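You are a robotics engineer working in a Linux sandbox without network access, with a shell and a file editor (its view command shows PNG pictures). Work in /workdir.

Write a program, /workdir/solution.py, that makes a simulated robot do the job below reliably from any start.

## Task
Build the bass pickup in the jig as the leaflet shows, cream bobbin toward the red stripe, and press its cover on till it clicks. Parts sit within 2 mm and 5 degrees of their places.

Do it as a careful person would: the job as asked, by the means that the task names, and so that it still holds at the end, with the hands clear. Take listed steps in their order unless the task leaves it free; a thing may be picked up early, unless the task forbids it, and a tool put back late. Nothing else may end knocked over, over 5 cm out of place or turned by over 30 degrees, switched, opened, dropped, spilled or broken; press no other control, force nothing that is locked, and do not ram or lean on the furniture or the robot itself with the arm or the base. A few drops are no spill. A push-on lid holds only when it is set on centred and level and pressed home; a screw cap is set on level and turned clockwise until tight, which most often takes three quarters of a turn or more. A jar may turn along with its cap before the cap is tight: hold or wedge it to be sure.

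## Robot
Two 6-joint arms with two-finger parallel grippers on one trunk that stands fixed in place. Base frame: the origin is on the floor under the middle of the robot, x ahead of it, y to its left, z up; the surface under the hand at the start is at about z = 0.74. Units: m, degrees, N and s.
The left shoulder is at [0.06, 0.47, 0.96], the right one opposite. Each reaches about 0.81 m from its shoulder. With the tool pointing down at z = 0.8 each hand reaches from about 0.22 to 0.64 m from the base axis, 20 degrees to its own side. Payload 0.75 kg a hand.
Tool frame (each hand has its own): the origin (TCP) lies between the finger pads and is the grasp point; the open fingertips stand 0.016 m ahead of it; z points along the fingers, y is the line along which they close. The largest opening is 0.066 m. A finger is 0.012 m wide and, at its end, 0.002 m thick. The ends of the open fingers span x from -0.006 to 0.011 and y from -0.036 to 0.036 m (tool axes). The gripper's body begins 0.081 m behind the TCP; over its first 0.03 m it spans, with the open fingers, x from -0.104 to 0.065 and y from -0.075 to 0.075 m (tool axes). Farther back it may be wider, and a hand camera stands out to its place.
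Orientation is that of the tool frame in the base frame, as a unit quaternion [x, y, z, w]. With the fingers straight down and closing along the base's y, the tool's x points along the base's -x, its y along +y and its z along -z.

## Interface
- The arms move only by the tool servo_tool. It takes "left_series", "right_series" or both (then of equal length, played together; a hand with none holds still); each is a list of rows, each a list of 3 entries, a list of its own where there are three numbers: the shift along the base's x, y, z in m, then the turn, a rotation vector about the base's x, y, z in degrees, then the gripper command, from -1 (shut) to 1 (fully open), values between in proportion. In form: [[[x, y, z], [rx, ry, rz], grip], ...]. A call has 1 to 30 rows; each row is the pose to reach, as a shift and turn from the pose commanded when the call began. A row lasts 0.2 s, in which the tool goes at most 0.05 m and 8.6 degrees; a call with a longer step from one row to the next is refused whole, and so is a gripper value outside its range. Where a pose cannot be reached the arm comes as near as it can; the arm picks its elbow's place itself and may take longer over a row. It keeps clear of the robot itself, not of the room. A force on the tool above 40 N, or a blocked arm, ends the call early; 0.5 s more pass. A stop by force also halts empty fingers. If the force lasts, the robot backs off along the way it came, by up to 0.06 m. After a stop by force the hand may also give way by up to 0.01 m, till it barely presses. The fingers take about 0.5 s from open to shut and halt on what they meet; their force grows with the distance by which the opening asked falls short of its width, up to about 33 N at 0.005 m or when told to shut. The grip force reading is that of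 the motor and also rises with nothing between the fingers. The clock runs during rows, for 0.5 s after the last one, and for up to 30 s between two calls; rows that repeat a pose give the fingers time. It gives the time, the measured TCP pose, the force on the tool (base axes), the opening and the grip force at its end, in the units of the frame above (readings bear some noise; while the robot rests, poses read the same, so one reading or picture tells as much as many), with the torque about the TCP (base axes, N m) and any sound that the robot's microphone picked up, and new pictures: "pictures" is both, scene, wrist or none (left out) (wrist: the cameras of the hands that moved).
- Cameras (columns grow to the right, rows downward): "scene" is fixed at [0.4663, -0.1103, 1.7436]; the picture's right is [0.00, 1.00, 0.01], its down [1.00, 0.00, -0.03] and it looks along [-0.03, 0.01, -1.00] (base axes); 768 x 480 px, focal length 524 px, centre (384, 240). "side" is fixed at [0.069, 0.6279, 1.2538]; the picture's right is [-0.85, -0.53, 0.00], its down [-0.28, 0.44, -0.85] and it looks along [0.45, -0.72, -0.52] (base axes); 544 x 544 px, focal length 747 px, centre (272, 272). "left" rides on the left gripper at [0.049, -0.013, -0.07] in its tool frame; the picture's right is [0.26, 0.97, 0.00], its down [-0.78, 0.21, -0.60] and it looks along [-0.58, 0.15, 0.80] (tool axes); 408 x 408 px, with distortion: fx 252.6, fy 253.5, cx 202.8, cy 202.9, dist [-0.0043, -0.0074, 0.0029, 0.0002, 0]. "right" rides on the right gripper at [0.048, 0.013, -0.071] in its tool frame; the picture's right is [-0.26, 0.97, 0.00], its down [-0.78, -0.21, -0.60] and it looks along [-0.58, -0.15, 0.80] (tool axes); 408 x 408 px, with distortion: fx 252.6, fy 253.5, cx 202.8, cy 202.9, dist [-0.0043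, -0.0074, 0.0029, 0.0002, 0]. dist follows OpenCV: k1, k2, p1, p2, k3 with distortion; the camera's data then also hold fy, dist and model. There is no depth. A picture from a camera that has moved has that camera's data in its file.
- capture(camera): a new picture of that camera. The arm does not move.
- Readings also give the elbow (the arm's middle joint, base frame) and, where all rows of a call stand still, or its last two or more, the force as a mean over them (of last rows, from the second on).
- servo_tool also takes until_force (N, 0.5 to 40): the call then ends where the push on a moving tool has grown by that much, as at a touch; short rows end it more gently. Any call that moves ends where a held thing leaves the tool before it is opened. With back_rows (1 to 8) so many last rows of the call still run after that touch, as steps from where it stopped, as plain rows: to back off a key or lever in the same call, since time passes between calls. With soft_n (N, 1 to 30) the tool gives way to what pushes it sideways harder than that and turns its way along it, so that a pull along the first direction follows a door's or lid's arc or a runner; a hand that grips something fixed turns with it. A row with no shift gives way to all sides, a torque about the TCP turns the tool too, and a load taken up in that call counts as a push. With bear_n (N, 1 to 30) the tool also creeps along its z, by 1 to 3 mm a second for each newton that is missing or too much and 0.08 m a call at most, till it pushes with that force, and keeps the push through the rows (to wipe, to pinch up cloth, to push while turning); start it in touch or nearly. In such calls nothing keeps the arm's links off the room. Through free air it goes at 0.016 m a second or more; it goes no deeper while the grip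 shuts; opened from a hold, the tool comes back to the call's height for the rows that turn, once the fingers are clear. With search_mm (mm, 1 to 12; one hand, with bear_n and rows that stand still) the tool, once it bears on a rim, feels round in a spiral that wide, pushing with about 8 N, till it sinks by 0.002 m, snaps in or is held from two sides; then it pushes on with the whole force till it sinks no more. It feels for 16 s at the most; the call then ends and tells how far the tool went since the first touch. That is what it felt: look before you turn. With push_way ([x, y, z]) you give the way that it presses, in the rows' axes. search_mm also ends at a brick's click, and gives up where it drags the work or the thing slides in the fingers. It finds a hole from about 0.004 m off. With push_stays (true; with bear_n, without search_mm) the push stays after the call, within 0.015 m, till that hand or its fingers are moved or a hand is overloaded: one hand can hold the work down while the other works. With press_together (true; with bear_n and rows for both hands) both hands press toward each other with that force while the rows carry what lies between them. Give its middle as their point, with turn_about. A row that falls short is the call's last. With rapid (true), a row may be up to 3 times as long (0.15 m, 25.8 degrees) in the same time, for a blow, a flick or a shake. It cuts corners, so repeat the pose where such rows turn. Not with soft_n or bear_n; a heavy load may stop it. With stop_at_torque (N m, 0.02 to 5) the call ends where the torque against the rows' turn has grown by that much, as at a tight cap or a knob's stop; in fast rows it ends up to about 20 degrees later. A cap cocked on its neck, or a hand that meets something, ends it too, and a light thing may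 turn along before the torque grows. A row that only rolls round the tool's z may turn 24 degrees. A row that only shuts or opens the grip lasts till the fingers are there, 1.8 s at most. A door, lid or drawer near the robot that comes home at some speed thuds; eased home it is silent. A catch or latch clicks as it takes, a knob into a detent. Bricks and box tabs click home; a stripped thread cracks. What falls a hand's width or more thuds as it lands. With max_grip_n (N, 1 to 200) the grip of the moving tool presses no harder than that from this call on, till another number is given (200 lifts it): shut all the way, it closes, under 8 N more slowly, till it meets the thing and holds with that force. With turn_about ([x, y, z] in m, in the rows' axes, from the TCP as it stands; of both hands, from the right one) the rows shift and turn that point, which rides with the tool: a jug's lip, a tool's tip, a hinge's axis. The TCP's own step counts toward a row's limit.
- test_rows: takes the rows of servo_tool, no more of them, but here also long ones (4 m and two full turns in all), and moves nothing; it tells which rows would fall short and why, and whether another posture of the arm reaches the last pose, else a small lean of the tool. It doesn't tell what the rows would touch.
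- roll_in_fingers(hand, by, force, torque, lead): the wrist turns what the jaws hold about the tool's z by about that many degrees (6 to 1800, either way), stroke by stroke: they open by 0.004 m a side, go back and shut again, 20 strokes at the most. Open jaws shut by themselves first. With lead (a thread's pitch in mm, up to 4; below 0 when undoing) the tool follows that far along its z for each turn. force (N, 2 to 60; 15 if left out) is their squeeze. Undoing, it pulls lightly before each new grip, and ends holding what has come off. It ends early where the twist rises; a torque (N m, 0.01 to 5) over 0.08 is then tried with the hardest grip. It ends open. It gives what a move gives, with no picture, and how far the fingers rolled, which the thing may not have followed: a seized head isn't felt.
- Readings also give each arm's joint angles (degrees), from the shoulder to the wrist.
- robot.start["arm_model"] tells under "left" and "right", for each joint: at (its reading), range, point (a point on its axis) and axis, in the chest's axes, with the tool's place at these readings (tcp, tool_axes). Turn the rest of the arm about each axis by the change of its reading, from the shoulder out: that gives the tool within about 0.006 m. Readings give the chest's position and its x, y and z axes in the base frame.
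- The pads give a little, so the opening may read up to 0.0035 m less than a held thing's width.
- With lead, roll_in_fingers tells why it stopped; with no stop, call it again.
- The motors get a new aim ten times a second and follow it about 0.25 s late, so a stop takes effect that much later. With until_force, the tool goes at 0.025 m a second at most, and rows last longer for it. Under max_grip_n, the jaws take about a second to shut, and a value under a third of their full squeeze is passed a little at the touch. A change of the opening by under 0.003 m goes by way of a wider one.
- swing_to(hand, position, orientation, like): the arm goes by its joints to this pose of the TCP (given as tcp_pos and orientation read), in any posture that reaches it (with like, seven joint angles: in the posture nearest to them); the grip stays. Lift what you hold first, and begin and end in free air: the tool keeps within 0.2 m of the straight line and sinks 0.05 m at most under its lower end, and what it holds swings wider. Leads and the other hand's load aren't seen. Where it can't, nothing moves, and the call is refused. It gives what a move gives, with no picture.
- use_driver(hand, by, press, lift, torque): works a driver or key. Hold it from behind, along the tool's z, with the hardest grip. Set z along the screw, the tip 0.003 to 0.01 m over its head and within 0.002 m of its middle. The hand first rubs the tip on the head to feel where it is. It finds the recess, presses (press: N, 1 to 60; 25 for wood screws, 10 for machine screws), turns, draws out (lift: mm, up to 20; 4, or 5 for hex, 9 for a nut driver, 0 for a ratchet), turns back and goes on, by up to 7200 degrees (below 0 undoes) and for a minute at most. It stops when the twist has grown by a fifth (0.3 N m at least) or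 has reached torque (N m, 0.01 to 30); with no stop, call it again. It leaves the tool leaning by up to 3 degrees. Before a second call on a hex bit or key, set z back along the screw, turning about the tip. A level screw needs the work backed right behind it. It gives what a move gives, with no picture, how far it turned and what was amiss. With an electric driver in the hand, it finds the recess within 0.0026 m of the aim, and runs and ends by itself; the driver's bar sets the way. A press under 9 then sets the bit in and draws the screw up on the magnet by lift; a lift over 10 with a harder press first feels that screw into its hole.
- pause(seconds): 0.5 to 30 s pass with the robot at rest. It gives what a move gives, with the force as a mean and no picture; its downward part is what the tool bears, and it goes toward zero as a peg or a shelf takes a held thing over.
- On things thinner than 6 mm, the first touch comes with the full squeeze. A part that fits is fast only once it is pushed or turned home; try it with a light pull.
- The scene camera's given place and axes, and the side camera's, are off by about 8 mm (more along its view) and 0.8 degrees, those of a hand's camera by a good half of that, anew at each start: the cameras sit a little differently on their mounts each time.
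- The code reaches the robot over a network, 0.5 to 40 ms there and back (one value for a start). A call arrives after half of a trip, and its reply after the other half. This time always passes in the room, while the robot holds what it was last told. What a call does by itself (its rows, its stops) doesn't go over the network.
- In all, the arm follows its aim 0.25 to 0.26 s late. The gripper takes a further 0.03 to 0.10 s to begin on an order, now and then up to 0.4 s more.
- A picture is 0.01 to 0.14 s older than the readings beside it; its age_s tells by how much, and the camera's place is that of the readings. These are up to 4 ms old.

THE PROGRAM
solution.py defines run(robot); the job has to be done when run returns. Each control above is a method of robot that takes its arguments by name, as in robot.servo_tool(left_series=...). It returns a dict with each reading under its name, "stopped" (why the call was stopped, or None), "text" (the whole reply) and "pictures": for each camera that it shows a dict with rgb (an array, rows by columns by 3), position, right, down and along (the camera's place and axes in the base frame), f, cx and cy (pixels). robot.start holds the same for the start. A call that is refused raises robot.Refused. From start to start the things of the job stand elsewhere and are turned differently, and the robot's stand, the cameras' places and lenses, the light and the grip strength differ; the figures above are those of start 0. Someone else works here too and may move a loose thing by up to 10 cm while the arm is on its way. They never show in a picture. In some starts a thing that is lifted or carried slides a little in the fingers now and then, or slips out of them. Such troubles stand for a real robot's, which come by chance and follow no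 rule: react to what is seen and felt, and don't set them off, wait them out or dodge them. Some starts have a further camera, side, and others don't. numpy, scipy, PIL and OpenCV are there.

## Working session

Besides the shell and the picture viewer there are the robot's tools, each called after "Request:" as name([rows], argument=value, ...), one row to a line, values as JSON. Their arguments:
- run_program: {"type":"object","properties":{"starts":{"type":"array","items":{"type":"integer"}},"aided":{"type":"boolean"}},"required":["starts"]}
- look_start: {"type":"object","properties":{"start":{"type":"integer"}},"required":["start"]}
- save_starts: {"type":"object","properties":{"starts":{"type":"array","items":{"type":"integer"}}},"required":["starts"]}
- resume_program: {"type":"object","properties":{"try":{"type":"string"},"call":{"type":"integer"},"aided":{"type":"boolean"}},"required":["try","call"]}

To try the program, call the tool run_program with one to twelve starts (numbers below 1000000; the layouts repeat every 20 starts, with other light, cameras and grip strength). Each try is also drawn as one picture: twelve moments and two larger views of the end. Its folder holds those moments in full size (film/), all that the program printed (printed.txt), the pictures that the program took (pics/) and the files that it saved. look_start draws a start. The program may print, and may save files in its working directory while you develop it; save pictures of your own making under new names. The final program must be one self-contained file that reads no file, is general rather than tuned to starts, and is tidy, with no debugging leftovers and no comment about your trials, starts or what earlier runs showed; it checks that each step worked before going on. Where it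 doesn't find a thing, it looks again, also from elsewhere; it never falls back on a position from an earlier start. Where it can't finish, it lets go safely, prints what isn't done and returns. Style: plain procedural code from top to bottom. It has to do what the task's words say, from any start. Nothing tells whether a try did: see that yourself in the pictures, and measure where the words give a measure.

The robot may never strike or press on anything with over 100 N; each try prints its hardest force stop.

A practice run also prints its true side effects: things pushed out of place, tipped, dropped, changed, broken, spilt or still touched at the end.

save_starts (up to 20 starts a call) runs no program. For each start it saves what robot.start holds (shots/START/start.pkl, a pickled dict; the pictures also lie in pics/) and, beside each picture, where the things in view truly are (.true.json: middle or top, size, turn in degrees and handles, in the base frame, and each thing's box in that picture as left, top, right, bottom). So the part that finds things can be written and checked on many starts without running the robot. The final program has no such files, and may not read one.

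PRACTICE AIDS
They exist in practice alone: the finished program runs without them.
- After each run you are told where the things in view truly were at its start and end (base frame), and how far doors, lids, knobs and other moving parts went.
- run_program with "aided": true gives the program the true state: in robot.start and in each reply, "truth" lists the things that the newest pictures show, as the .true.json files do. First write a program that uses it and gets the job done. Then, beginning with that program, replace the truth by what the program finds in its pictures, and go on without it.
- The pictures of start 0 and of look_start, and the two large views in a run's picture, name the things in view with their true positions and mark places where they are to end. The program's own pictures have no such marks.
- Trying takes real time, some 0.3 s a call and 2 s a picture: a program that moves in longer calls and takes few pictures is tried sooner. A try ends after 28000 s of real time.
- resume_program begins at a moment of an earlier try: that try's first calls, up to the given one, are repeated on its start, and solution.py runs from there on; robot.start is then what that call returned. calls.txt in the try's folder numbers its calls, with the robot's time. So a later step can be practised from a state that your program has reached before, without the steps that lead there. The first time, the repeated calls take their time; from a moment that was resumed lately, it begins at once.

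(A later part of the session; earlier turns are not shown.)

```bash
cd /workdir && cat src/g_look.py src/h_plan.py
```

```text
# ---------------------------------------------------------------- looking and calibrating

COUNTS = {"jig": 1, "holder": 1, "cover": 1, "rack": 1, "base plate": 1, "cream bobbin": 1, "spacer": 2,
          "ferrite bar": 1, "black bobbin": 1, "silver pole": 5, "gold pole": 5}
OVERVIEW_POSTURES = ((40, 25, 85, -40, 80, -90), (20, 35, 65, 10, 110, -5), (0, 35, 70, 25, 105, 20),
                     (30, 40, 55, 35, 100, 40), (20, 40, 55, 40, 75, 75), (25, 10, 105, 40, 55, 85))


def things_of(kind):
    return [thing for thing in cell.things if thing.kind == kind]


def shapes_of(kind):
    return [shapes[kind] for shapes in (SHAPES, LYING) if kind in shapes]


def is_lying(thing):
    return thing.shape is not SHAPES[thing.kind]


def hull_of(thing):
    return apply(thing.pose, box_corners(0, 0, *thing.shape.size))


def heights_at(points, things, margin=0.0):
    """The height over the table of the tallest of these things within a margin of each point."""
    heights = np.zeros(points.shape[:-1])
    for thing in things:
        for *outline, height in thing.shape.solids:
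            near = outside(points[..., :2], thing.pose, *outline) < margin
            heights[near] = np.maximum(heights[near], thing.pose[2, 3] + height - TABLE)
    return heights


def posed(view):
    """The view from where the calibration puts it, with the fingers masked."""
    arm = view.arm
    view.pose, view.hidden = true_pose(arm, view.joints) @ arm.mount, 0 * view.hidden
    return behind(view, [apply(inv(arm.mount), hull) for hull in finger_hulls(view.width)])


def hand_view(arm):
    """A picture by the hand's camera, taken once the arm is at rest."""
    note_reply(cell.robot.pause(seconds=0.5))
    view = make_view(cell.robot.capture(camera=arm.hand)["pictures"][arm.hand])
    dbg_count()  #DBG
    view.arm, view.joints, view.width = arm, arm.joints, arm.width
    return posed(view)


def strain(hand, tool):
    """How awkward a tool pose is for an arm; infinite where it can't be reached, or meets the robot's chest."""
    if tool[2, 2] > -0.6:
        return np.inf
    joints = read_joints(cell.arms[hand], tool)
    if (joints < JOINT_LOW).any() or (joints > JOINT_HIGH).any() or apply(tool, BODY)[:, 0].min() < CHEST_FRONT:
        return np.inf
    return np.maximum((SIDE[hand] * joints[0] - 65, 50 - joints[2], 30 - joints[4]), 0) ** 2 @ (1 / 8, 1 / 150, 1 / 100)


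def floors_for(kind, anywhere):
    """A map of the heights at which a thing of this kind may rest, -1 where it can't or where others look like it."""
    floors, small = np.where(cell.ground, 0, -1), SHAPES[kind].round
    for thing in sorted(cell.things, key=lambda thing: hull_of(thing)[:, 2].max()):
        distance = outside(MAP, thing.pose, 0, 0, *thing.shape.size[:2])
        if thing.kind == "rack":
            floors[distance < (3 if small or anywhere else 8)] = 6 if small else RAIL_TOP
        elif anywhere and thing.state != "loose" and not thing.shape.round:
            floors[distance < 3] = -1 if kind == "rack" else 2 * round((hull_of(thing)[:, 2].max() - TABLE) / 2)
        elif small or not anywhere or thing.kind == "cover":
            floors[distance < (3 if small else 8)] = -1
    if small:
        ridged = things_of("jig") + things_of("rack")
        floors[heights_at(MAP, ridged, 3) > heights_at(MAP, ridged, -5)] = -1
    return floors


def vantages(arm, point, distance):
    """Reachable tool poses from which the hand's camera looks at a point, the steepest first."""
    poses = []
    for lean in (35, 20, 5):
        for yaw in range(-120, 121, 20):
            tool = spin(2, yaw) @ spin(1, lean) @ DOWN
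            tool = shift(*point - apply(tool @ arm.mount, (0, -0.2 * distance, distance))) @ tool
            if strain(arm.hand, tool) < 2 and tip_of(tool)[2] > TRAVEL_HEIGHT and leaflet_room(tool, hand_points(arm)) > 25:
                poses.append(tool)
    return poses


def survey(view_sets, kinds, anywhere=False, around=None):
    """Finds anew the loose things of these kinds, or only those around a point.

    The views of a set agree well enough to be blended.
    """
    close = around is not None
    centre, radius = (around[:2], 40) if close else ((0, 0), np.inf)
    cell.things = [thing for thing in cell.things
                   if thing.state != "loose" or thing.kind not in kinds or norm(thing.pose[:2, 3] - centre) > radius]
    for kind in (kind for kind in kinds if len(things_of(kind)) < COUNTS[kind]):
        floors, spot = floors_for(kind, anywhere), spot_poles if SHAPES[kind].round else spot_parts
        floors[norm(MAP - centre, axis=2) > radius + 8] = -1
        spotted = [thing for views in view_sets for floor in np.unique(floors[floors >= 0])
                   for shape in shapes_of(kind)[:1 + (anywhere or "pole" in kind)]
                   for thing in spot(views, kind, shape, floor, floors == floor)]
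        for thing in spotted:
            thing.score -= 0.1 * sum(shape is thing.shape and norm(place - thing.pose[:3, 3]) < 12 for shape, place in cell.misses)
        dbg_spotted(spotted)  #DBG
        for thing in sorted(spotted, key=lambda thing: -thing.score):
            alone = all(outside(thing.pose[:2, 3], other.pose, 0, 0, *other.shape.size[:2]) > 9 for other in things_of(kind))
            if thing.score > (0.5 if close else 0.35) and alone and len(things_of(kind)) < COUNTS[kind]:
                thing.sure = close or "pole" not in kind or (thing.shape.round and thing.score > 0.8)
                cell.things.append(thing)
    dbg_survey(view_sets, kinds)  #DBG


def look_closer(thing):
    """Looks at a doubtful thing from three sides, and finds anew what is there."""
    point, eyes, views = thing.pose[:3, 3], [], []
    arm = min(cell.arms.values(), key=lambda arm: norm(point - shoulder(arm.hand)))
    tools, arm.opening = vantages(arm, point, 190) or vantages(arm, point, 280), WIDE
    for _ in tools[:3]:
        travel(arm, max(tools, key=lambda tool: min((norm(gap(tool @ arm.mount, eye)[:3]) for eye in eyes), default=0)))
        views.append(hand_view(arm))
        eyes.append(views[-1].pose)
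    survey([views] if views else [], [thing.kind], anywhere=True, around=point)
    if not any(other.shape is thing.shape and norm(other.pose[:3, 3] - point) < 12 for other in cell.things):
        cell.misses.append((thing.shape, point))


def overviews():
    """Views of the whole table by both hands. After trouble they are taken from somewhat other places."""
    views = []
    for arm in sorted(cell.arms.values(), key=lambda arm: arm.parked):
        arm.opening = WIDE
        for joints in OVERVIEW_POSTURES:
            joints = joints + min(cell.troubles, 1) * cell.chance.uniform(-1, 1, 6) * (4, 0, 0, 4, 4, 15)
            travel(arm, link_frames(arm.hand, mirrored(arm.hand, joints))[-1])
            views.append(hand_view(arm))
    return views


def find_fingers(arm, views):
    """Sets the camera's place on the hand by the open fingers' outline."""
    fingers, mounts = finger_shape(WIDE), []
    for view in views:
        view.hidden[:] = 0
        guesses = [sweep(view, fingers, inv(arm.mount) @ shift(z=z), 12) for z in (-10, -5, 0, 5, 10)]
        match = max((fit(view, fingers, guess, (6, 6, 6, 0.6, 0.6, 0.6), (10, 6, 4, 2.5)) for guess in guesses),
                    key=lambda match: match.found)
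        dbg_fit("fingers", view, [(fingers, match.pose)], match)  #DBG
        if match.share > 0.6:
            mounts.append(to_six(inv(match.pose)))
    if not mounts:
        raise Trouble(f"the {arm.hand} hand's camera doesn't show the fingers")
    arm.mount = from_six(np.median(mounts, 0))


def sight_marks(views, marks, radius):
    """Each mark that a view shows well, as (view, mark, its pose in the camera's frame, the root of its weight).

    The holder also matches fairly when one hole off, and the jig's faint edges tell little from afar.
    """
    sightings = []
    for view in map(posed, views):
        for mark in marks:
            guess = inv(view.pose) @ mark.pose
            distance = norm(guess[:3, 3])
            if in_sight(view, pixels(view, apply(guess, mark.shape.edges[:, :3]))).mean() < 0.6 or distance > 430:
                continue
            guess = sweep(view, mark.shape, guess, radius, np.linspace(-radius, radius, 7) / 6)
            match = max((fit(view, mark.shape, guess @ shift(HOLDER_PITCH * i), (20, 20, 20, 6, 6, 6), (8, 6, 4, 3, 2.5, 2))
                         for i in ((0, -1, 1) if mark.kind == "holder" else (0,))), key=merit)
            dbg_fit("cal", view, [(mark.shape, match.pose)], match)  #DBG
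            if match.share > 0.72 and match.found > 75:
                spread = match.spread * (25 if mark.kind == "jig" and distance > 250 else 1)
                spread += np.diag(np.square([0.2, 0.2, 0.2, 0.05, 0.05, 0.05]))
                sightings.append((view, mark, match.pose, np.linalg.cholesky(inv(spread)).T))
    return sightings


def solve_calibration(sightings, marks):
    """Fits both arms' joint offsets, and the marks' places, to all that the hands' cameras saw of the marks."""
    arms = list(cell.arms.values())
    places = [flat(*mark.pose[:2, 3], TABLE, yaw_of(mark.pose)) for mark in marks]
    doubt = np.r_[[0.7, 0.4, 0.4, 3, 3, 3, 7, 4, 3] * len(arms), [30, 30, 5] * len(marks)]

    def misses(values):
        for arm, own in zip(arms, values[:18].reshape(2, 9)):
            arm.offsets, arm.base = own[:6], own[6:]
        for mark, place, (x, y, yaw) in zip(marks, places, values[18:].reshape(-1, 3)):
            mark.pose = place @ flat(x, y, 0, yaw)
        return np.concatenate([values / doubt] + [
            root @ to_six(inv(true_pose(view.arm, view.joints) @ view.arm.mount @ seen) @ mark.pose)
            for view, mark, seen, root in sightings])

    values = np.zeros(len(doubt))
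    for loss in ("soft_l1", "cauchy"):
        values = least_squares(misses, values, loss=loss, f_scale=3.0, x_scale=doubt, ftol=1e-4).x
    misses(values)
    for arm in arms:
        arm.tool = true_pose(arm, arm.joints)


def close_views(arm, marks, views):
    """Views of the marks from postures as unlike as can be."""
    used, taken = [view.joints for view in views if view.arm is arm], []
    for mark in marks * 2:
        poses = vantages(arm, mark.pose[:3, 3], 190) or vantages(arm, mark.pose[:3, 3], 280)
        if poses:
            travel(arm, max(poses, key=lambda tool: norm((joints_for(arm.hand, tool) - used) * (1, 2, 1, 1, 1.5, 0.4), axis=1).min()))
            used.append(arm.joints)
            taken.append(hand_view(arm))
    return taken


def calibrate():
    """Calibrates both arms on the large things that lie flat on the table. Gives the views that it took."""
    views = overviews()
    for arm in cell.arms.values():
        find_fingers(arm, [view for view in views if view.arm is arm])
    survey([[posed(view)] for view in views], ("jig", "holder", "cover"))
    marks = list(cell.things)
    if not things_of("jig"):
        raise Trouble("the jig isn't in sight")
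    solve_calibration(sight_marks(views, marks, 55), marks)
    spot_surroundings([posed(view) for view in views])
    for arm in sorted(cell.arms.values(), key=lambda arm: arm.parked):
        views += close_views(arm, marks, views)
    for radius in (35, 10):
        sightings = sight_marks(views, marks, radius)
        solve_calibration(sightings, marks)
    dbg_cal(sightings, marks)  #DBG
    left, right = ([mark.kind for view, mark, *_ in sightings if view.arm is arm] for arm in cell.arms.values())
    if min(len(left), len(right)) < 3 or not set(left) & set(right):
        raise Trouble("the arms couldn't be calibrated")
    for mark in things_of("jig") + things_of("holder"):
        mark.state = "fixed"
    return [posed(view) for view in views]


# ---------------------------------------------------------------- choosing grasps

BODY = np.array([(x, y, z) for x in np.linspace(-108, 70, 10) for y in np.linspace(-78, 78, 9) for z in (-76, -130)]
                + [(x, y, z) for x, z in ((68, -55), (82, -75)) for y in (-38, -19, 0, 19, 38)] + [(0, 0, -HAND)])
FINGER = np.array([(3.5 + across * (5 + 0.28 * back) - 0.08 * back, y, 15.9 - back) for across in (-1, -0.5, 0, 0.5, 1)
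                   for back in (0, 3, 6, 10, 15, 20, 27, 35, 45, 60) for y in (0.1 * back, 2 + 0.43 * back)])
LEEWAY = 9.0
LOOK_HEIGHT = 40.0


def finger_points(opening):
    return np.vstack([(FINGER + (0, opening / 2, 0)) * (1, side, 1) for side in (1, -1)])


def leaflet_room(tool, points):
    """The least distance of points on a tool from the leaflet, and from the wall that it leans on."""
    x, y, z = apply(inv(cell.leaflet) @ tool, points).T
    return np.minimum(np.maximum(0.58 * z - 0.81 * x, abs(y) - LEAFLET_WIDTH / 2 - 5), 185 - x).min()


def room(tool, opening, thing):
    """The least distance from the hand to all that it must not touch."""
    fingers, body = apply(tool, finger_points(opening)), apply(tool, BODY) - (0, 0, 3)
    beside = np.maximum(body[:, 2] - TABLE - 70, np.minimum(body[:, 1] - cell.sides[0], cell.sides[1] + 120 - body[:, 1]) + 30)
    least = min(leaflet_room(np.eye(4), np.vstack([fingers, body])) - 2, body[:, 2].min() - TABLE, beside.min())
    if fingers[:, 2].min() < TABLE - 2.5:
        return 0.0
    points = np.vstack([fingers, body[body[:, 2] < TABLE + 60]])
    for other in cell.things:
        if other is not thing and other.state in ("loose", "fixed") and norm(gap(other.pose, tool)[:2]) < 300:
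            for x, y, length, width, height in other.shape.solids:
                local = apply(inv(other.pose), points) - (x, y, 0)
                least = min(least, np.maximum(np.max(abs(local[:, :2]) - (length / 2, width / 2), 1),
                                              local[:, 2] - height + 3).min())
    return least


def make_grasp(thing, turn, lean, cost=0.0, along=0.0, roll=0.0):
    """A way to hold a thing: the tool's pose in its frame, the span between the fingers and how wide they open.

    Lean lifts the camera over the thing. Roll is about its length, and needs an approach from farther back.
    """
    _, width, top = thing.shape.size
    height = (top / 2 + 0.5 if roll else thing.shape.grip_height) + 5 * abs(np.sin(np.radians(lean)))
    pose = spin(2, turn) @ shift(along, 0, height) @ spin(0, roll) @ spin(1, lean) @ DOWN @ shift(*-TIP)
    return SimpleNamespace(pose=pose, span=width, opening=width + LEEWAY, cost=cost, passing=False,
                           depth=top / 2 + 7 if roll else top - thing.shape.grip_height)


def varied(grasp, cost, **changes):
    return SimpleNamespace(**{**vars(grasp), "cost": grasp.cost + cost, **changes})


def passing(grasp, span, offset=shift()):
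    """A grasp that only serves to take a thing to a resting place."""
    return varied(grasp, 5, pose=offset @ grasp.pose, span=span, opening=span + LEEWAY, passing=True)


def grasps_of(thing):
    """All the ways to hold a thing. After trouble, chance has a say, and the fingers may go into tighter gaps."""
    length = thing.shape.size[0]
    if thing.shape.round:
        grasps = [make_grasp(thing, turn, lean, abs(lean - 10) / 15 + abs(along), along)
                  for turn in range(0, 360, 15) for lean in (-15, 0, 10, 20, 27, 33, 38) for along in (0, -2.8, 2.8)]
    elif is_lying(thing):
        grasps = [make_grasp(thing, turn, lean, max(lean / 30, -lean / 9) + abs(along) / 8, along) for turn in (0, 180)
                  for lean in (-42, -20, 0, 15, 27, 38) for along in ((0,) if "pole" in thing.kind else (0, -20, 20))]
    else:
        best = {"base plate": 0, "spacer": 3, "ferrite bar": 3, "cover": 7}.get(thing.kind, 12)
        grasps = [make_grasp(thing, turn, lean, abs(lean - best) / (6 + best) + abs(along) / 8 + abs(roll) / 2, along, roll)
                  for turn in (0, 180) for lean in (-20, -10, 0, 3, 7, 12, 18, 24, 29, 34) for along in (0, -10, 10, -20, 20)
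                  for roll in ((0, -10, 10, -19, 19) if "bobbin" in thing.kind else (0,))]
    if thing.kind == "cover":
        grasps += [passing(grasp, 4.4, shift(y=y)) for grasp in grasps for y in (-22, 22)]
    if thing.shape is LYING["spacer"]:
        slanted = [make_grasp(thing, turn, 0, roll=roll) for turn in (0, 180) for roll in (-43, 43)]
        grasps += [varied(grasp, 0, pose=grasp.pose @ shift(z=3.5), span=5.2) for grasp in slanted]
    if is_lying(thing) and "pole" in thing.kind:
        grasps += [passing(make_grasp(thing, turn, lean, abs(along), along), length)
                   for turn in (90, 270) for lean in (-25, 0, 20, 35) for along in (0, -2.5, 2.5, -4.5, 4.5)]
    if not thing.shape.round:
        grasps += [passing(make_grasp(thing, turn, lean, 10 * abs(share), share * length), thing.shape.size[1])
                   for turn in (0, 180) for lean in (-20, 0, 20, 34) for share in (-0.33, 0.33, -0.44, 0.44)]
    if cell.troubles:
        grasps += [varied(grasp, 6, opening=grasp.span + 3) for grasp in grasps]
    return [varied(grasp, cell.chance.uniform(0, 1.5 * max(cell.troubles - 1, 0))) for grasp in grasps]


def grasp_cost(arm, thing, pose, grasp):
    tool = pose @ grasp.pose
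    cost = strain(arm.hand, tool)
    if cost < np.inf:
        clear = min(room(tool, grasp.opening, thing), leaflet_room(shift(z=LOOK_HEIGHT) @ tool, finger_points(WIDE)) - 4)
        cost = max(cost, strain(arm.hand, raised(tool))) + 6 / clear if clear > 1 else np.inf
    return cost


def rack_places():
    """Places across the rack's rails, where a slanted finger can reach under a strip."""
    return [rack.pose @ flat(x, 0, RAIL_TOP, 90) for rack in things_of("rack") for x in range(-75, 76, 25)]


def either_way(thing, pose):
    return [pose @ spin(2, turn) for turn in range(0, 360, 15 if thing.shape.round else 180)]


def pickups(thing, pose):
    """The ways to pick a thing up at a pose, the cheapest first, each as (cost, arm, grasp)."""
    ways = [(grasp.cost + grasp_cost(arm, thing, pose, grasp), arm, grasp)
            for grasp in grasps_of(thing) for arm in cell.arms.values()]
    return sorted((way for way in ways if way[0] < np.inf), key=lambda way: way[0])


def best_carry(thing, ways, ends):
    """The cheapest of these pickups that can take a thing to one of the ends: (cost, arm, grasp, end)."""
    best = (np.inf, None, None, None)
    for cost, arm, grasp in ways:
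        for end in ends if cost < best[0] else []:
            if cost + strain(arm.hand, end @ grasp.pose) < best[0]:
                best = min(best, (cost + grasp_cost(arm, thing, end, grasp), arm, grasp, end), key=lambda way: way[0])
    return best


def free_room(thing, spots, yaw):
    """How much free table there would be around a thing at each of these spots."""
    length, width, _ = thing.shape.size
    rim = np.array([(x, y, 0) for x in np.linspace(-length / 2, length / 2, 9) for y in (-width / 2, 0, width / 2)])
    points = spots[:, None] + apply(spin(2, yaw), rim)[:, :2]
    margins = [points[..., 0] - cell.front - 25, points[..., 1] - cell.sides[0] - 10, cell.sides[1] - 10 - points[..., 1],
               outside(points, cell.leaflet, 100, 0, 200, LEAFLET_WIDTH)]
    margins += [outside(points, other.pose, 0, 0, *other.shape.size[:2]) for other in cell.things if other is not thing]
    return np.min(margins, (0, 2))


def resting_places(thing, count):
    """Unlike free places on the table, first those that are roomy and that both arms reach."""
    spots = MAP[30:130:5, ::5][cell.ground[30:130:5, ::5]]
    farthest = np.max([norm(spots - shoulder(hand)[:2], axis=1) for hand in SIDE], 0)
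    places = [(40 / min(clear, 45) + np.clip(far - 560, 0, 150) / 25, *spot, yaw)
              for yaw in ((0,) if thing.shape.round else range(0, 180, 30))
              for spot, far, clear in zip(spots, farthest, free_room(thing, spots, yaw)) if clear > 8]
    chosen = []
    for _, *place in sorted(places):
        if len(chosen) < count and all(norm(np.subtract(place, other)) > 25 for other in chosen):
            chosen.append(place)
    return [flat(x, y, TABLE, yaw) for x, y, yaw in chosen]


def plan_carry(thing, ends):
    """The next carry toward one of the ends, straight there or to a resting place: (arm, grasp, where to, whether final)."""
    ways = pickups(thing, thing.pose)
    best = (*best_carry(thing, [way for way in ways if not way[2].passing], ends), True)
    places = rack_places() if thing.shape is LYING["spacer"] else resting_places(thing, 40)
    for i, place in enumerate(places if ways and best[0] > max(12, ways[0][0] + 6) else []):
        if i < 5 or best[0] == np.inf:
            cost, *way = best_carry(thing, ways, either_way(thing, place))
            if cost + 5 < best[0]:
                cost += 5 + best_carry(thing, [way for way in pickups(thing, place) if not way[2].passing], ends)[0]
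                best = min(best, (cost, *way, False), key=lambda way: way[0])
    if best[0] == np.inf:
        raise Lost(f"no hand can get at the {thing.kind}")
    dbg_print("plan", thing.kind, round(best[0], 1), best[1].hand, to_six(best[2].pose @ DOWN).round(), to_six(best[3]).round(), best[4])  #DBG
    return best[1:]
```

```bash
cd /workdir && cat src/i_handle.py
```

```text
# ---------------------------------------------------------------- measuring from close by

RESTING = (3, 3, 0.3, 0.15, 0.15, 3)


def levelled(pose, height):
    return flat(*pose[:2, 3], height, yaw_of(pose))


def fit_rings(view, guess, radius):
    """Fits the face and the chamfer of a pole's top, either of which may show."""
    ticks = np.arange(-radius, radius + 0.1, 0.6)
    matches = [fit(view, POLE_RINGS, guess @ shift(x, y), (1, 1, 0.1, 0.01, 0.01, 0.01), (2, 1.5, 1.5))
               for x in ticks for y in ticks]
    return max(matches, key=lambda match: np.trace(inv(match.spread[:2, :2])))


def locate(view, thing):
    """Measures a loose thing near where it's thought to be. It can't be farther away than what it lies on."""
    shape = thing.shape
    if shape.round:
        best = fit(view, shape, sweep(view, shape, inv(view.pose) @ thing.pose, 10), (4, 4, 0.1, 0.01, 0.01, 0.01), (6, 6))
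        best.pose, best.share = fit_rings(view, best.pose, 0.6).pose, best.share + 0.15
    else:
        best = seek_part(view, thing, shape)
        if best.share < 0.75 and not is_lying(thing) and shape is not SHAPES_IN_JIG[thing.kind]:
            best = max(best, seek_part(view, thing, SHAPES_IN_JIG[thing.kind]), key=lambda match: match.share)
    dbg_fit("locate " + thing.kind, view, [(shape, best.pose)], best, to_six(inv(thing.pose) @ view.pose @ best.pose))  #DBG
    if best.share < 0.48:
        cell.misses.append((shape, thing.pose[:3, 3]))
        raise Lost(f"the {thing.kind} isn't where it was")
    thing.pose = view.pose @ best.pose
    sunk = TABLE + np.median(heights_at(underside(thing, thing.pose), supports())) - thing.pose[2, 3]
    if sunk > 3:
        sight = view.pose[:3, 3] - thing.pose[:3, 3]
        thing.pose = shift(*sight / sight[2] * sunk) @ thing.pose


def seek_part(view, thing, shape):
    """The best fit of a loose part near its last pose: resting on what is known, else on the rack or tilted freely."""
    matches = []

    def consider(pose, handicap, *options):
        matches.append(fit(view, shape, inv(view.pose) @ pose, *options))
        matches[-1].share -= handicap

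    def swept(pose):
        return view.pose @ sweep(view, shape, inv(view.pose) @ pose, 12, np.linspace(-6, 6, 5))

    consider(swept(levelled(thing.pose, TABLE + RAIL_TOP)), 0.02, RESTING)
    for i, (x, y) in enumerate(((0, 0), (0, 0), (8, 0), (-8, 0), (0, 8), (0, -8))):
        pose = swept(resting(thing, thing.pose @ shift(x, y)) if i else thing.pose)
        consider(pose, 0.12, (4, 4, 4, 8 if shape.size[1] > 20 else 0.2, 8, 4), (10, 8, 5, 3, 2.5))
        consider(resting(thing, pose), 0, RESTING)
        if matches[-1].share > 0.75:
            break
    return max(matches if thing.kind in ("spacer", "ferrite bar", "base plate") else matches[1:], key=lambda match: match.share)


def showing_part(view, thing, covers, frame):
    """The edges of a thing that the other things don't cover, in some frame."""
    rest = behind(view, [apply(inv(view.pose), hull_of(other)) for other in covers], 1)
    edges, M = SHAPES_IN_JIG[thing.kind].edges, inv(frame) @ thing.pose
    edges = edges[in_sight(rest, pixels(view, apply(inv(view.pose) @ thing.pose, edges[:, :3])))]
    return np.c_[apply(M, edges[:, :3]), edges[:, 3:6] @ M[:3, :3].T, edges[:, 6:]]


def track(view, *covers):
    """Sets the jig, and then each part in it, to where this view shows them."""
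    stack = things_of("jig") + cell.built
    layers = [(thing, stack[i + 1:] + list(covers)) for i, thing in enumerate(stack) if not thing.shape.round]
    jig = stack[0].pose
    whole = make_shape((0, 0, 0), [showing_part(view, thing, above, jig) for thing, above in layers], [])
    guess = inv(view.pose) @ levelled(jig, TABLE)
    match = max((fit(view, whole, start, RESTING, (4, 3, 2, 2)) for start in (guess, sweep(view, whole, guess, 3))), key=merit)
    dbg_fit("track", view, [(whole, match.pose)], match, to_six(inv(guess) @ match.pose))  #DBG
    if match.found < 15 or match.share < 0.4:
        return
    for thing in stack:
        thing.pose = view.pose @ match.pose @ inv(jig) @ thing.pose
    for thing, above in layers[1:]:
        own = make_shape((0, 0, 0), [showing_part(view, thing, above, thing.pose)], [])
        if len(own.edges) > 30:
            match = fit(view, own, inv(view.pose) @ thing.pose, (0.15, 0.15, 0.01, 0.01, 0.01, 0.15), (2.5, 2))
            dbg_print("   own", thing.kind, match.found, match.seen, to_six(inv(thing.pose) @ view.pose @ match.pose)[[0, 1, 5]])  #DBG
            thing.pose = view.pose @ match.pose


def measure_hold(view):
    """Measures how a thing sits in the fingers just after the pick. A rolled grasp may have squared it to the pads."""
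    arm, shape = view.arm, view.arm.held.shape
    guess = inv(arm.mount) @ arm.hold
    if shape.round:
        match = fit_rings(view, guess, 1.2)
    else:
        middle = shift(z=shape.size[2] / 2)
        squared = guess @ middle @ spin(0, np.degrees(np.arctan(arm.hold[1, 2] / arm.hold[1, 1]))) @ inv(middle)
        doubt = (1, 0.7, 1, 3, 3, 1) if shape.size[1] > 20 else (0.3, 0.5, 0.1, 0.1, 0.05, 1)
        match = max((fit(view, shape, start, doubt, (8, 5, 3, 2.5, 2)) for start in (guess, squared)), key=merit)
        if match.share < 0.7:
            match = max(match, fit(view, SHAPES_IN_JIG[arm.held.kind], guess, doubt), key=lambda match: match.share)
    dbg_fit("fresh " + arm.held.kind, view, [(shape, match.pose)], match, to_six(inv(guess) @ match.pose))  #DBG
    arm.hold = arm.mount @ match.pose


def measure_slide(view):
    """Measures how far the held thing has slid or pivoted in the fingers' plane since it was last measured.

    A narrow strip shows its depth only faintly, and only one end, so small slides of it aren't believed.
    """
    arm, thing = view.arm, view.arm.held
    guess, shape = inv(arm.mount) @ arm.hold, POLE_RINGS if thing.shape.round else SHAPES_IN_JIG[thing.kind]
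    narrow = shape.size[1] < 20 and not thing.shape.round
    if thing.shape.round:
        doubt, reaches = (0.3, 0.3, 3, 0.01, 0.01, 0.01), (2, 1.5, 1.5)
        starts = [(x, y, z, 0, 0, 0) for x in (0, -0.7, 0.7) for y in (0, -0.7, 0.7) for z in (0, -4, -8)]
    else:
        doubt, reaches = (0.05, 0.02, 2, 0.1, 3, 0.02) if narrow else (2, 0.3, 2, 1, 3, 0.3), (5, 3, 2.5, 2)
        starts = [(0, 0, z, 0, pitch, 0) for z, pitch in ((0, 0), (-5, 0), (0, 5), (0, -5))]
        starts += [(x, 0, 0, 0, 0, 0) for x in (3, -3) if not narrow]
    match = max((fit(view, shape, guess, doubt, reaches, start) for start in starts),
                key=lambda match: match.merit - 0.006 * norm(match.off))
    dbg_print("   slide", match.off)  #DBG
    if narrow and match.off[2] > -2.3:
        match = fit(view, shape, guess, (0.05, 0.5, 0.05, *doubt[3:]), reaches[1:], match.off * (1, 1, 0, 1, 1, 1))
    dbg_fit("hold " + thing.kind, view, [(shape, match.pose)], match, match.off)  #DBG
    arm.hold = arm.mount @ match.pose
    thing.pose = arm.tool @ arm.hold


def overlook(arm, point, leans, turns):
    """A view with the open fingertips at a point, by the first of these turns and leans that the hand can take."""
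    arm.opening, yaw = WIDE, yaw_of(arm.tool @ spin(2, 90)) - 90
    tools = [flat(*point, yaw + turn) @ spin(1, lean) @ DOWN @ shift(*-TIP) for turn in turns for lean in leans]
    tools = [tool for tool in tools if strain(arm.hand, tool) < np.inf and room(tool, WIDE, None) > 5]
    glide(arm, tools[:1] or [arm.tool], 15)
    return hand_view(arm)


def inspect(arm, thing, base, place, turns=(0,)):
    """Measures a part that should be in its place on a base.

    Gives how far off its corners are, sideways and upward; both are infinite if it doesn't show there.
    """
    leans = (0, 8, 15, 38) if thing.shape.round else (24, 30, 17, 36, 10, 0)
    view = overlook(arm, apply(base.pose @ place, (0, 0, thing.shape.size[2] + 25)), leans, turns)
    thing.pose = base.pose @ place
    track(view, thing)
    guess, shape = inv(view.pose) @ base.pose @ place, SHAPES_IN_JIG[thing.kind]
    if shape.round:
        match = fit(view, shape, guess, (0.4, 0.4, 2, 0.01, 0.01, 0.01), (5, 3, 2))
    else:
        doubt = (2, 2, 2, 1.5 if shape.size[1] > 20 else 0.1, 1.5, 2)
        match = max((fit(view, shape, start, doubt) for start in (
            guess, sweep(view, shape, guess @ shift(z=3), 6, np.linspace(-6, 6, 7)))), key=merit)
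    dbg_fit("seated " + thing.kind, view, [(shape, match.pose)], match, to_six(inv(guess) @ match.pose))  #DBG
    if match.share < 0.4:
        return np.inf, np.inf
    thing.pose = view.pose @ match.pose
    corners = box_corners(0, 0, *shape.size)
    off = apply(inv(guess) @ match.pose, corners) - corners
    return norm(off[:, :2], axis=1).max(), off[:, 2].max()


# ---------------------------------------------------------------- picking and placing

SQUEEZE = 25.0


def holds(arm):
    return -1.9 < arm.width + 1 - arm.span < 1 + 0.17 * arm.span


def check_grip(arm):
    if not holds(arm):
        raise Lost(f"the {arm.held.kind} isn't between the fingers")


def pick(arm, thing, grasp):
    arm.opening = WIDE
    travel(arm, shift(z=LOOK_HEIGHT) @ thing.pose @ grasp.pose)
    locate(hand_view(arm), thing)
    goal, arm.opening = thing.pose @ grasp.pose, grasp.opening
    glide(arm, [drawn_back(goal, grasp.depth + 7)], 10)
    settle(arm, drawn_back(goal, grasp.depth), (grasp.opening - grasp.span) / 6, (-1, 8))
    glide(arm, [drawn_back(goal, 4)], 4)
    if thing.kind == "base plate":
        lower(arm, shift(z=-1.5) @ goal, 0.2)
    else:
        settle(arm, goal, 0.5 if thing.shape.round else 0.8, (-1.3, 1.0) if thing.shape.grip_height > 1 else (-0.3, 1.8))
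    if height_over(arm, goal) > 4.5:
        cell.misses.append((thing.shape, thing.pose[:3, 3]))
        raise Lost(f"something is in the way of the {thing.kind}")
    set_opening(arm, 0, max_grip_n=SQUEEZE)
    arm.held, arm.hold, arm.span, thing.state = thing, inv(arm.tool) @ thing.pose, grasp.span, "held"
    dbg_print("gripped", arm.width, cell.reply[arm.hand + "_grasp_force"], to_six(grasp.pose @ arm.hold))  #DBG
    arm.hold[1, 3] = inv(grasp.pose)[1, 3]
    if not holds(arm):
        felt = min(shapes_of(thing.kind), key=lambda shape: abs(arm.width + 1 - shape.size[1]) - (shape is thing.shape))
        thing.shape = felt if arm.width > 1.5 else thing.shape
        let_go(arm)
        raise Trouble(f"the fingers didn't close on the {thing.kind} as they should")
    glide(arm, [shift(z=15) @ arm.tool], 5)
    if not is_lying(thing):
        view = hand_view(arm)
        check_grip(arm)
        measure_hold(view)


def let_go(arm):
    thing = arm.held
    thing.pose, thing.state, arm.held = arm.tool @ arm.hold, "loose", None
    steer(arm, arm.tool, REST_LEAD[1])
    set_opening(arm, max(arm.span, arm.width) + LEEWAY)
    glide(arm, [drawn_back(arm.tool, 25)], 5)


def set_down(arm, place):
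    goal = place @ inv(arm.hold)
    travel(arm, shift(z=25) @ goal)
    check_grip(arm)
    glide(arm, [shift(z=6) @ goal], 6)
    lower(arm, shift(z=-2) @ goal, 0.1)
    let_go(arm)


def aim(arm, base, place):
    """Looks at the held thing and the jig together. Gives the tool pose that puts it into its place on a base."""
    view = hand_view(arm)
    check_grip(arm)
    measure_slide(view)
    track(view, arm.held)
    return base.pose @ place @ inv(arm.hold)


def insert(arm, base, place, rim, floor):
    """Lowers the held thing into its place on a base, trying again if it catches.

    It meets the rim of its place that far up. The fingers can go down to the floor, a height over the base.
    The wrist swings the second bobbin a little outward till it's past the top of the first.
    A pole tilts in the fingers when it catches, so it isn't rubbed in, and is given up sooner.
    """
    thing, crowded = arm.held, arm.held.kind == "cream bobbin"
    travel(arm, shift(z=rim + 22) @ base.pose @ place @ inv(arm.hold))
    goal = aim(arm, base, place)
    swing = -0.75 * np.sign(base.pose[:3, 1] @ goal[:3, 1]) * crowded
    outward = shift(z=-HAND) @ spin(0, swing) @ shift(z=HAND)
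    glide(arm, [shift(z=rim + 8 + 2 * crowded) @ goal @ outward], 6)
    for peck, along in enumerate((0, 0) if thing.shape.round else (0, 0, 1.5, -1.5)):
        settle(arm, shift(z=rim) @ goal @ outward, 1.0, (1, 3.6) if crowded else (2, 6))
        goal = aim(arm, base, shift(along) @ place)
        spare = max(floor - apply(inv(base.pose) @ goal, finger_points(arm.width))[:, 2].min(), 0.5)
        settle(arm, shift(z=rim) @ goal, 0.35 if thing.shape.size[1] < 20 else 0.45, (1 - 0.4 * crowded, 4),
               thing.shape.size[0] / 2, 25)
        left = lower(arm, shift(z=spare) @ goal, 0.3)
        if 1.2 < left < rim + 3 - spare and not thing.shape.round:
            dbg_print("wiggle", round(left, 1), tip_error(arm, goal))  #DBG
            wiggle(arm, base.pose)
            left = lower(arm, shift(z=spare) @ goal, 0.45)
        dbg_print("peck", round(rim, 1), round(spare, 1), round(left, 1), tip_error(arm, goal))  #DBG
        if (left < min(1.2 * (peck + 1), 3.6) and norm(tip_error(arm, goal)[:2]) < 2.8) or cell.clicked:
            return
        glide(arm, [shift(z=max(rim + 3 - spare - left, 4)) @ arm.tool], 4)
    raise Trouble(f"the {thing.kind} doesn't go into its place")


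def press(thing, opening, bear, way=None):
    """Bears down on a thing with both fingertips, this far apart, and drags it if a way is given. Gives the arm that did."""
    top = thing.pose @ shift(z=thing.shape.solids[0][4] - thing.shape.grip_height)
    stances = [(0, 0), (180, 0)] + [(turn, along) for turn in (90, 270) for along in (0, -5, 5) if way is not None]
    ways = [(strain(hand, goal) + abs(lean) / 3 + abs(along), arm, goal) for hand, arm in cell.arms.items()
            for turn, along in stances for lean in (0, 5, -5, 10, -10, 20, -20, 30)
            for goal in [top @ make_grasp(thing, turn, lean, along=along).pose] if room(goal, opening, thing) > 1.5]
    cost, arm, goal = min(ways, key=lambda way: way[0], default=(np.inf, None, None))
    if cost == np.inf:
        raise Lost(f"no hand can press on the {thing.kind}")
    arm.opening = opening
    travel(arm, shift(z=12) @ goal)
    settle(arm, goal, 0.6, (1.5, 6))
    lower(arm, shift(z=-20) @ goal, bear)
    dbg_print("pressed", height_over(arm, goal))  #DBG
    for share in [] if way is None else np.linspace(0.1, 1, 10):
        steer(arm, shift(*share * way, height_over(arm, goal)) @ goal, bear)
    steer(arm, arm.tool, REST_LEAD[1])
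    glide(arm, [shift(z=25) @ arm.tool], 5)
    return arm


def drag_clear(thing):
    """Drags a thing that no grasp can get at toward where there is more room."""
    ways = np.array([25 * spin(2, turn)[:2, 0] for turn in range(0, 360, 20)])
    press(thing, 1, 0.3, ways[free_room(thing, thing.pose[:2, 3] + ways, yaw_of(thing.pose)).argmax()])


def supports():
    return [thing for thing in cell.things if thing.state in ("fixed", "built") or thing.kind == "rack"]


def underside(thing, pose):
    length, width, _ = thing.shape.size
    return apply(pose, np.array([(x * length, y * width, 0) for x in np.linspace(-0.5, 0.5, 35) for y in np.linspace(-0.5, 0.5, 13)]))


def resting(thing, pose):
    """The pose in which a thing would rest at this place, on whatever is under it."""
    for _ in range(2):
        points = underside(thing, pose)
        plane = np.c_[points[:, :2] - pose[:2, 3], np.ones(len(points))]
        a, b, z = linprog((0, 0, 1), -plane, -heights_at(points, supports(), -0.8), bounds=[(-0.7, 0.7)] * 2 + [(0, None)]).x
        tilt = np.degrees(np.arctan(np.hypot(a, b))) * np.array([b, -a]) / (np.hypot(a, b) + 1e-9)
        pose = moved(levelled(pose, TABLE + z), (0, 0, 0, *tilt, 0))
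    return pose
```

```bash
cd /workdir && cat src/j_main.py; cat build.py dbg.py x_drop.py
```

```text
# ---------------------------------------------------------------- the job

# Each step: the part, what it goes on, its place there, the height of that place's rim, how low the fingers may go.
# The jig's red stripe lies toward +y.
STEPS = [
    ("base plate", "jig", shift(z=JIG_TOP), 4, JIG_TOP),
    ("ferrite bar", "base plate", shift(z=1.8), 6, 1.8),
    ("spacer", "base plate", shift(0, -18.3, 1.8), 6, 1.8),
    ("spacer", "base plate", shift(0, 18.3, 1.8), 6, 1.8),
    ("black bobbin", "base plate", shift(0, -11.2, 8.3), 7.2, 8.3),
    ("cream bobbin", "base plate", shift(0, 11.2, 8.3), 7.2, 20.8),
    *[("silver pole", "black bobbin", shift(POLE_PITCH * i, 0, -6.5), 19, 17.5) for i in range(-2, 3)],
    *[("gold pole", "cream bobbin", shift(POLE_PITCH * i, 0, -6.5), 19, 17.5) for i in range(-2, 3)],
    ("cover", "base plate", shift(z=1.8), 18.5, 16),
]


def free_hands():
    """Puts what a hand still holds on a free place, or else lets go of it. Tells whether all went to a known place."""
    known = True
    for arm in cell.arms.values():
        if arm.held and arm.width > 1.5:
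            arm.span = arm.width + 1
            places = [end for place in resting_places(arm.held, 30) for end in either_way(arm.held, place)]
            place = best_carry(arm.held, [(0, arm, SimpleNamespace(pose=inv(arm.hold), opening=arm.span + LEEWAY))], places)[3]
            if place is not None:
                set_down(arm, place)
        if arm.held:
            let_go(arm)
            known = False
        elif tip_of(arm.tool)[2] < TABLE + 60:
            glide(arm, [raised(arm.tool, TABLE + 65)], 8)
    return known


def choose(kind, base):
    """The loose thing of a kind to take next: a sure one that a hand can get at, and near the base.

    A doubtful one gets a closer look first.
    """
    while True:
        loose = sorted((thing for thing in things_of(kind) if thing.state == "loose"),
                       key=lambda thing: norm(gap(thing.pose, base.pose)[:2]) if thing.sure else 2000 - thing.score)
        thing = next((thing for thing in loose if not thing.sure or pickups(thing, thing.pose)), None)
        if thing is None:
            if loose and cell.troubles > 1:
                cell.misses.append((loose[0].shape, loose[0].pose[:3, 3]))
                drag_clear(loose[0])
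            raise Lost(f"no hand can get at the {kind}" if loose else f"no loose {kind} is in sight")
        if thing.sure:
            return thing
        look_closer(thing)


def stood_up(thing):
    """Poses at free places from which a lying thing, when let go, settles upright."""
    length, width, height = thing.shape.size
    if "pole" in thing.kind:
        return [place @ flat(0, 0, length / 2, yaw) @ spin(1, pitch) @ shift(z=-height / 2)
                for place in resting_places(thing, 4) for yaw in range(0, 360, 15) for pitch in (80, -80)]
    tipped = shift(0, -height / 2, 2) @ spin(0, -np.degrees(np.arctan(width / height)) - 13) @ shift(y=-width / 2)
    return [end @ tipped for place in resting_places(thing, 40) for end in either_way(thing, place)]


def fetch(kind, base, place):
    """Picks up a loose thing so that it can go into its place, passing it by the table if need be: (arm, its place)."""
    thing = choose(kind, base)
    for _ in range(5):
        dbg_mark(kind)  #DBG
        upright = not is_lying(thing)
        arm, grasp, end, final = plan_carry(thing, either_way(thing, base.pose @ place) if upright else stood_up(thing))
        pick(arm, thing, grasp)
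        if final and upright:
            return arm, inv(base.pose) @ end
        set_down(arm, end)
        if final:
            thing.shape, thing.pose = SHAPES[kind], levelled(thing.pose @ shift(z=0.75 * thing.shape.size[2]), TABLE)
    raise Trouble(f"the {kind} can't be brought to the jig")


def sits_right(thing, aside, above):
    return cell.clicked if thing.kind == "cover" else aside < 2 and above < (2.3 if thing.shape.size[1] > 20 else 3.3)


def try_step(kind, base_kind, place, rim, floor):
    """Puts one part in and makes sure that it sits right, in doubt by a second look from another side."""
    base = things_of(base_kind)[0]
    arm, end = fetch(kind, base, place)
    thing, cell.clicked = arm.held, False
    insert(arm, base, end, rim, floor)
    let_go(arm)
    aside, above = inspect(arm, thing, base, place)
    dbg_print("result", aside, above, cell.clicked)  #DBG
    if "bobbin" in kind and aside < 2 and above > 1.8:
        arm = press(thing, 14, 0.8)
        aside, above = inspect(arm, thing, base, place)
    for bear in (1.5, 2.5, 3.2):
        if kind == "cover" and aside < 3 and not cell.clicked:
            arm = press(thing, 42, bear)
            aside, above = inspect(arm, thing, base, place)
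    if not sits_right(thing, aside, above):
        aside, above = inspect(arm, thing, base, place, (35, -35, 15, -15))
        dbg_print("result", aside, above, cell.clicked)  #DBG
    if aside == np.inf and not sits_right(thing, aside, above):
        raise Lost(f"the {kind} doesn't show in its place")
    if not sits_right(thing, aside, above):
        raise Trouble(f"the {kind} doesn't sit right")
    thing.pose, thing.state = base.pose @ place @ levelled(inv(base.pose @ place) @ thing.pose, 0), "built"
    cell.built.append(thing)


def do_step(step):
    """Tries a step till it's done. After trouble, frees the hands and, if need be, looks for the part anew."""
    kind, lost = step[0], False
    for cell.troubles in range(12):
        try:
            if not free_hands() or lost:
                survey([overviews()], ("rack", kind), anywhere=True)
            return try_step(*step)
        except Trouble as trouble:
            print(f"Trying again: {trouble}.")
            dbg_print("TROUBLE", trouble)  #DBG
            lost = isinstance(trouble, Lost) or cell.troubles % 3 == 2
    raise Trouble(f"the {kind} couldn't be put in")


def get_bearings():
    """Calibrates the arms and finds the things, looking again if that fails."""
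    for cell.troubles in range(3):
        try:
            cell.things = []
            views = calibrate()
            spot_surroundings(views)
            return survey([views], COUNTS)
        except Trouble as trouble:
            print(f"Looking again: {trouble}.")
            dbg_print("TROUBLE", trouble)  #DBG
    raise Trouble("the work place couldn't be made out")


def withdraw():
    """Empties the hands and takes them clear of the work."""
    for _ in range(3):
        try:
            free_hands()
            for arm in cell.arms.values():
                park(arm)
            return
        except Trouble as trouble:
            print(f"While withdrawing: {trouble}.")


def run(robot):
    vars(cell).update(robot=robot, arms={hand: make_arm(hand) for hand in ("left", "right")},
                      things=[], built=[], misses=[], troubles=0, clicked=False, chance=np.random.default_rng(0),
                      ground=MAP[..., 0] < 640, sides=(-450, 300), leaflet=flat(650, 0, TABLE))
    note_reply(robot.start)
    for arm in cell.arms.values():
        lose_step(arm)
    try:
        get_bearings()
        for step in STEPS:
            if dbg_skip(step): continue  #DBG
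            do_step(step)
        print("The pickup is built, and its cover has clicked on.")
    except Trouble as trouble:
        print(f"Giving up: {trouble}. Not done:", ", ".join(step[0] for step in STEPS[len(cell.built):]))
    withdraw()
import glob,sys,base64,zlib,re
from common import rdir
# build.py final | build.py STEPS [run start call]
src=''.join(open(f).read() for f in sorted(glob.glob('/workdir/src/*.py')))
if sys.argv[1]=='final':
    src=''.join(l for l in src.splitlines(True) if not l.rstrip().endswith('#DBG')).rstrip()+'\n';assert 'dbg' not in src.lower()
else:
    st,call='',0
    if len(sys.argv)>2:
        call=int(sys.argv[4]);st=base64.b64encode(zlib.compress(open(rdir(int(sys.argv[2]),sys.argv[3])+f'/state{call}.pkl','rb').read())).decode()
    src+=open('/workdir/dbg.py').read()+f'DBG_STEPS={sys.argv[1]}\nDBG_CALL={sys.argv[5] if len(sys.argv)>5 else call}\nDBG_LATER={len(sys.argv)>5}\nDBG_STATE="{st}"\n'
import os
if os.environ.get('X'): src+=open(os.environ['X']).read()
compile(src,'solution.py','exec');open('/workdir/solution.py','w').write(src)

# ---- development only
import pickle, traceback, time, base64, zlib
np.set_printoptions(suppress=True, linewidth=220, precision=2)
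_D = SimpleNamespace(calls=-1, log=open('log.txt', 'w'), n=0, views=[], truth=None, steer=[])
def dbg_print(*a):
    print(f"[{_D.calls} t{cell.reply['time']:.0f}]", *a, file=_D.log, flush=True)
def dbg_count():
    _D.calls += 1
def dbg_reply(r):
    _D.calls += 1
    if r.get('truth'): _D.truth = r['truth']
    extra = [l for l in r['text'].split('\n') if not l.startswith(('time', 'left_', 'right_', 'chest', 'picture', 'left joints', 'right joints', 'stops so far'))] if _D.calls else []
    if extra or r.get('stopped'): dbg_print('TEXT', r.get('stopped'), [e[:200] for e in extra][:4])
def dbg_steer(arm, goal, step, lead, before):
    _D.steer.append((_D.calls, arm.hand, step, lead, before, arm.joints, tip_error(arm, goal), arm.bias, cell.reply[arm.hand + '_wrist_force']))
    dbg_print('  st', tip_error(arm, goal), 'z%.1f' % (tip_of(arm.tool)[2] - TABLE), 'lead', lead[1:3], 'Fz', cell.reply[arm.hand + '_wrist_force'][2])
def dbg_fit(tag, view, items, match, off=''):
    _D.n += 1
    dbg_print(f'#{_D.n}', tag, f'{match.found}/{match.seen}', off)
    _D.views.append((_D.n, tag, view.lens, view.pose, np.packbits(view.hidden), [(s.edges.astype(np.float32), s.size, s.round, M) for s, M in items], (_D.truth, getattr(view, 'joints', None), view.arm.hand, {k: v for k, v in cell.reply.items() if k not in ('pictures', 'truth', 'text')})))
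def dbg_survey(sets, kinds):
    for v in sum(sets, []): dbg_fit('survey', v, [(t.shape, inv(v.pose) @ t.pose) for t in cell.things], SimpleNamespace(found=0, seen=0))
    dbg_print('survey', *[f'{'' if t.shape is SHAPES[t.kind] else 'L'}{t.kind[:4]}{t.pose[2,3]-TABLE:.0f}({t.pose[0,3]:.0f},{t.pose[1,3]:.0f},{yaw_of(t.pose):.0f}):{t.score:.2f}' for t in cell.things if t.state == 'loose' and t.kind in kinds])
def dbg_name(t): return f"{'' if t.shape is SHAPES[t.kind] else 'L'}{t.kind[:2]}{abs(t.pose[2,3]-TABLE):.0f}({t.pose[0,3]:.0f},{t.pose[1,3]:.0f}){t.score:.2f}"
def dbg_spotted(S):
    if S and 'pole' in S[0].kind: dbg_print('spotted', *map(dbg_name, sorted(S, key=lambda t: -t.score)[:9]))
def dbg_cal(sightings, marks):
    for arm in cell.arms.values(): dbg_print('cal', arm.hand, arm.offsets, arm.base, to_six(inv(make_arm(arm.hand).mount) @ arm.mount))
    R = np.array([to_six(inv(true_pose(v.arm, v.joints) @ v.arm.mount @ s) @ m.pose) for v, m, s, r in sightings])
    dbg_print('cal resid', len(R), abs(R).max(0), R.std(0), [to_six(m.pose)[[0, 1, 5]] for m in marks])
def dbg_glide(arm, stops):
    if stops:
        P = hand_points(arm); r = min(leaflet_room(t, P) for t in route(arm, stops)[::2])
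        if r < 8: dbg_print('NEARLEAF', round(r, 1), tip_of(stops[-1]), arm.opening)
def dbg_mark(tag):
    dbg_print('MARK', tag)
    pickle.dump({k: v for k, v in vars(cell).items() if k not in ('robot', 'reply')}, open(f'state{_D.calls}.pkl', 'wb'))
def dbg_resume():
    if not DBG_STATE or cell.reply['time'] < 1: return False
    vars(cell).update(pickle.loads(zlib.decompress(base64.b64decode(DBG_STATE))))
    for t in cell.things: t.shape = LYING[t.kind] if t.shape.size[2] != SHAPES[t.kind].size[2] else SHAPES[t.kind]
    vars(cell).setdefault('front', 265)
    if isinstance(cell.leaflet, tuple): cell.leaflet = flat(cell.leaflet[0], cell.leaflet[2] - 214, TABLE)
    for t in cell.things: vars(t).setdefault('sure', 'pole' not in t.kind or (t.shape.round and t.score > 0.8))
    for a in cell.arms.values():
        for k, v in vars(make_arm(a.hand)).items(): vars(a).setdefault(k, v)
    note_reply(cell.reply); _D.calls = DBG_CALL
    if DBG_LATER:
        for a in cell.arms.values(): lose_step(a); a.opening = min(a.width + 9, 66); a.parked = False
    return True
def dbg_skip(step):
    i = [s is step for s in STEPS].index(True)
    return i < len(cell.built) or i >= DBG_STEPS
_get_bearings = get_bearings
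def get_bearings():
    if not dbg_resume(): _get_bearings()
_run = run
def run(robot):
    try: _run(robot)
    except Exception: dbg_print(traceback.format_exc()); print(traceback.format_exc()[-400:])
    dbg_mark('end')
    pickle.dump(_D.views, open('views.pkl', 'wb')); pickle.dump(_D.steer, open('steer.pkl', 'wb'))
import os
_insert = insert
_R = SimpleNamespace(rng=None, done=set())
def insert(arm, base, place, rim, floor):
    _R.rng = _R.rng or np.random.default_rng(int(abs(arm.offsets.sum()) * 1e6))
    k = len(cell.built)
    if k not in _R.done:
        _R.done.add(k)
        if _R.rng.random() < DROP_P[k]:
            goal = shift(z=rim + 22) @ base.pose @ place @ inv(arm.hold)
            u = _R.rng.random(); h = carrying_height(arm, [goal])
            mid = raised(true_pose(arm, arm.joints + u * (read_joints(arm, goal) - arm.joints)), h)
            roll = _R.rng.uniform(-1, 1) * DROP_ROLL[k]
            rolled = mid @ shift(*TIP) @ spin(0, roll) @ shift(*-TIP)
            if strain(arm.hand, rolled) < 3 and leaflet_room(rolled, hand_points(arm)) > 15: mid = rolled
            if leaflet_room(mid, hand_points(arm)) > 10:
                travel(arm, mid); set_opening(arm, arm.span + 8); glide(arm, [shift(z=5) @ arm.tool]); set_opening(arm, 0)
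                dbg_print('DROP', round(u, 1), round(roll), tip_of(arm.tool))
                raise Trouble('test drop')
    return _insert(arm, base, place, rim, floor)
DROP_P = [.15, .15, .15, .15, .2, .3] + [.25] * 10 + [.6]
DROP_ROLL = [8, 30, 25, 25, 35, 35] + [15] * 10 + [8]
```

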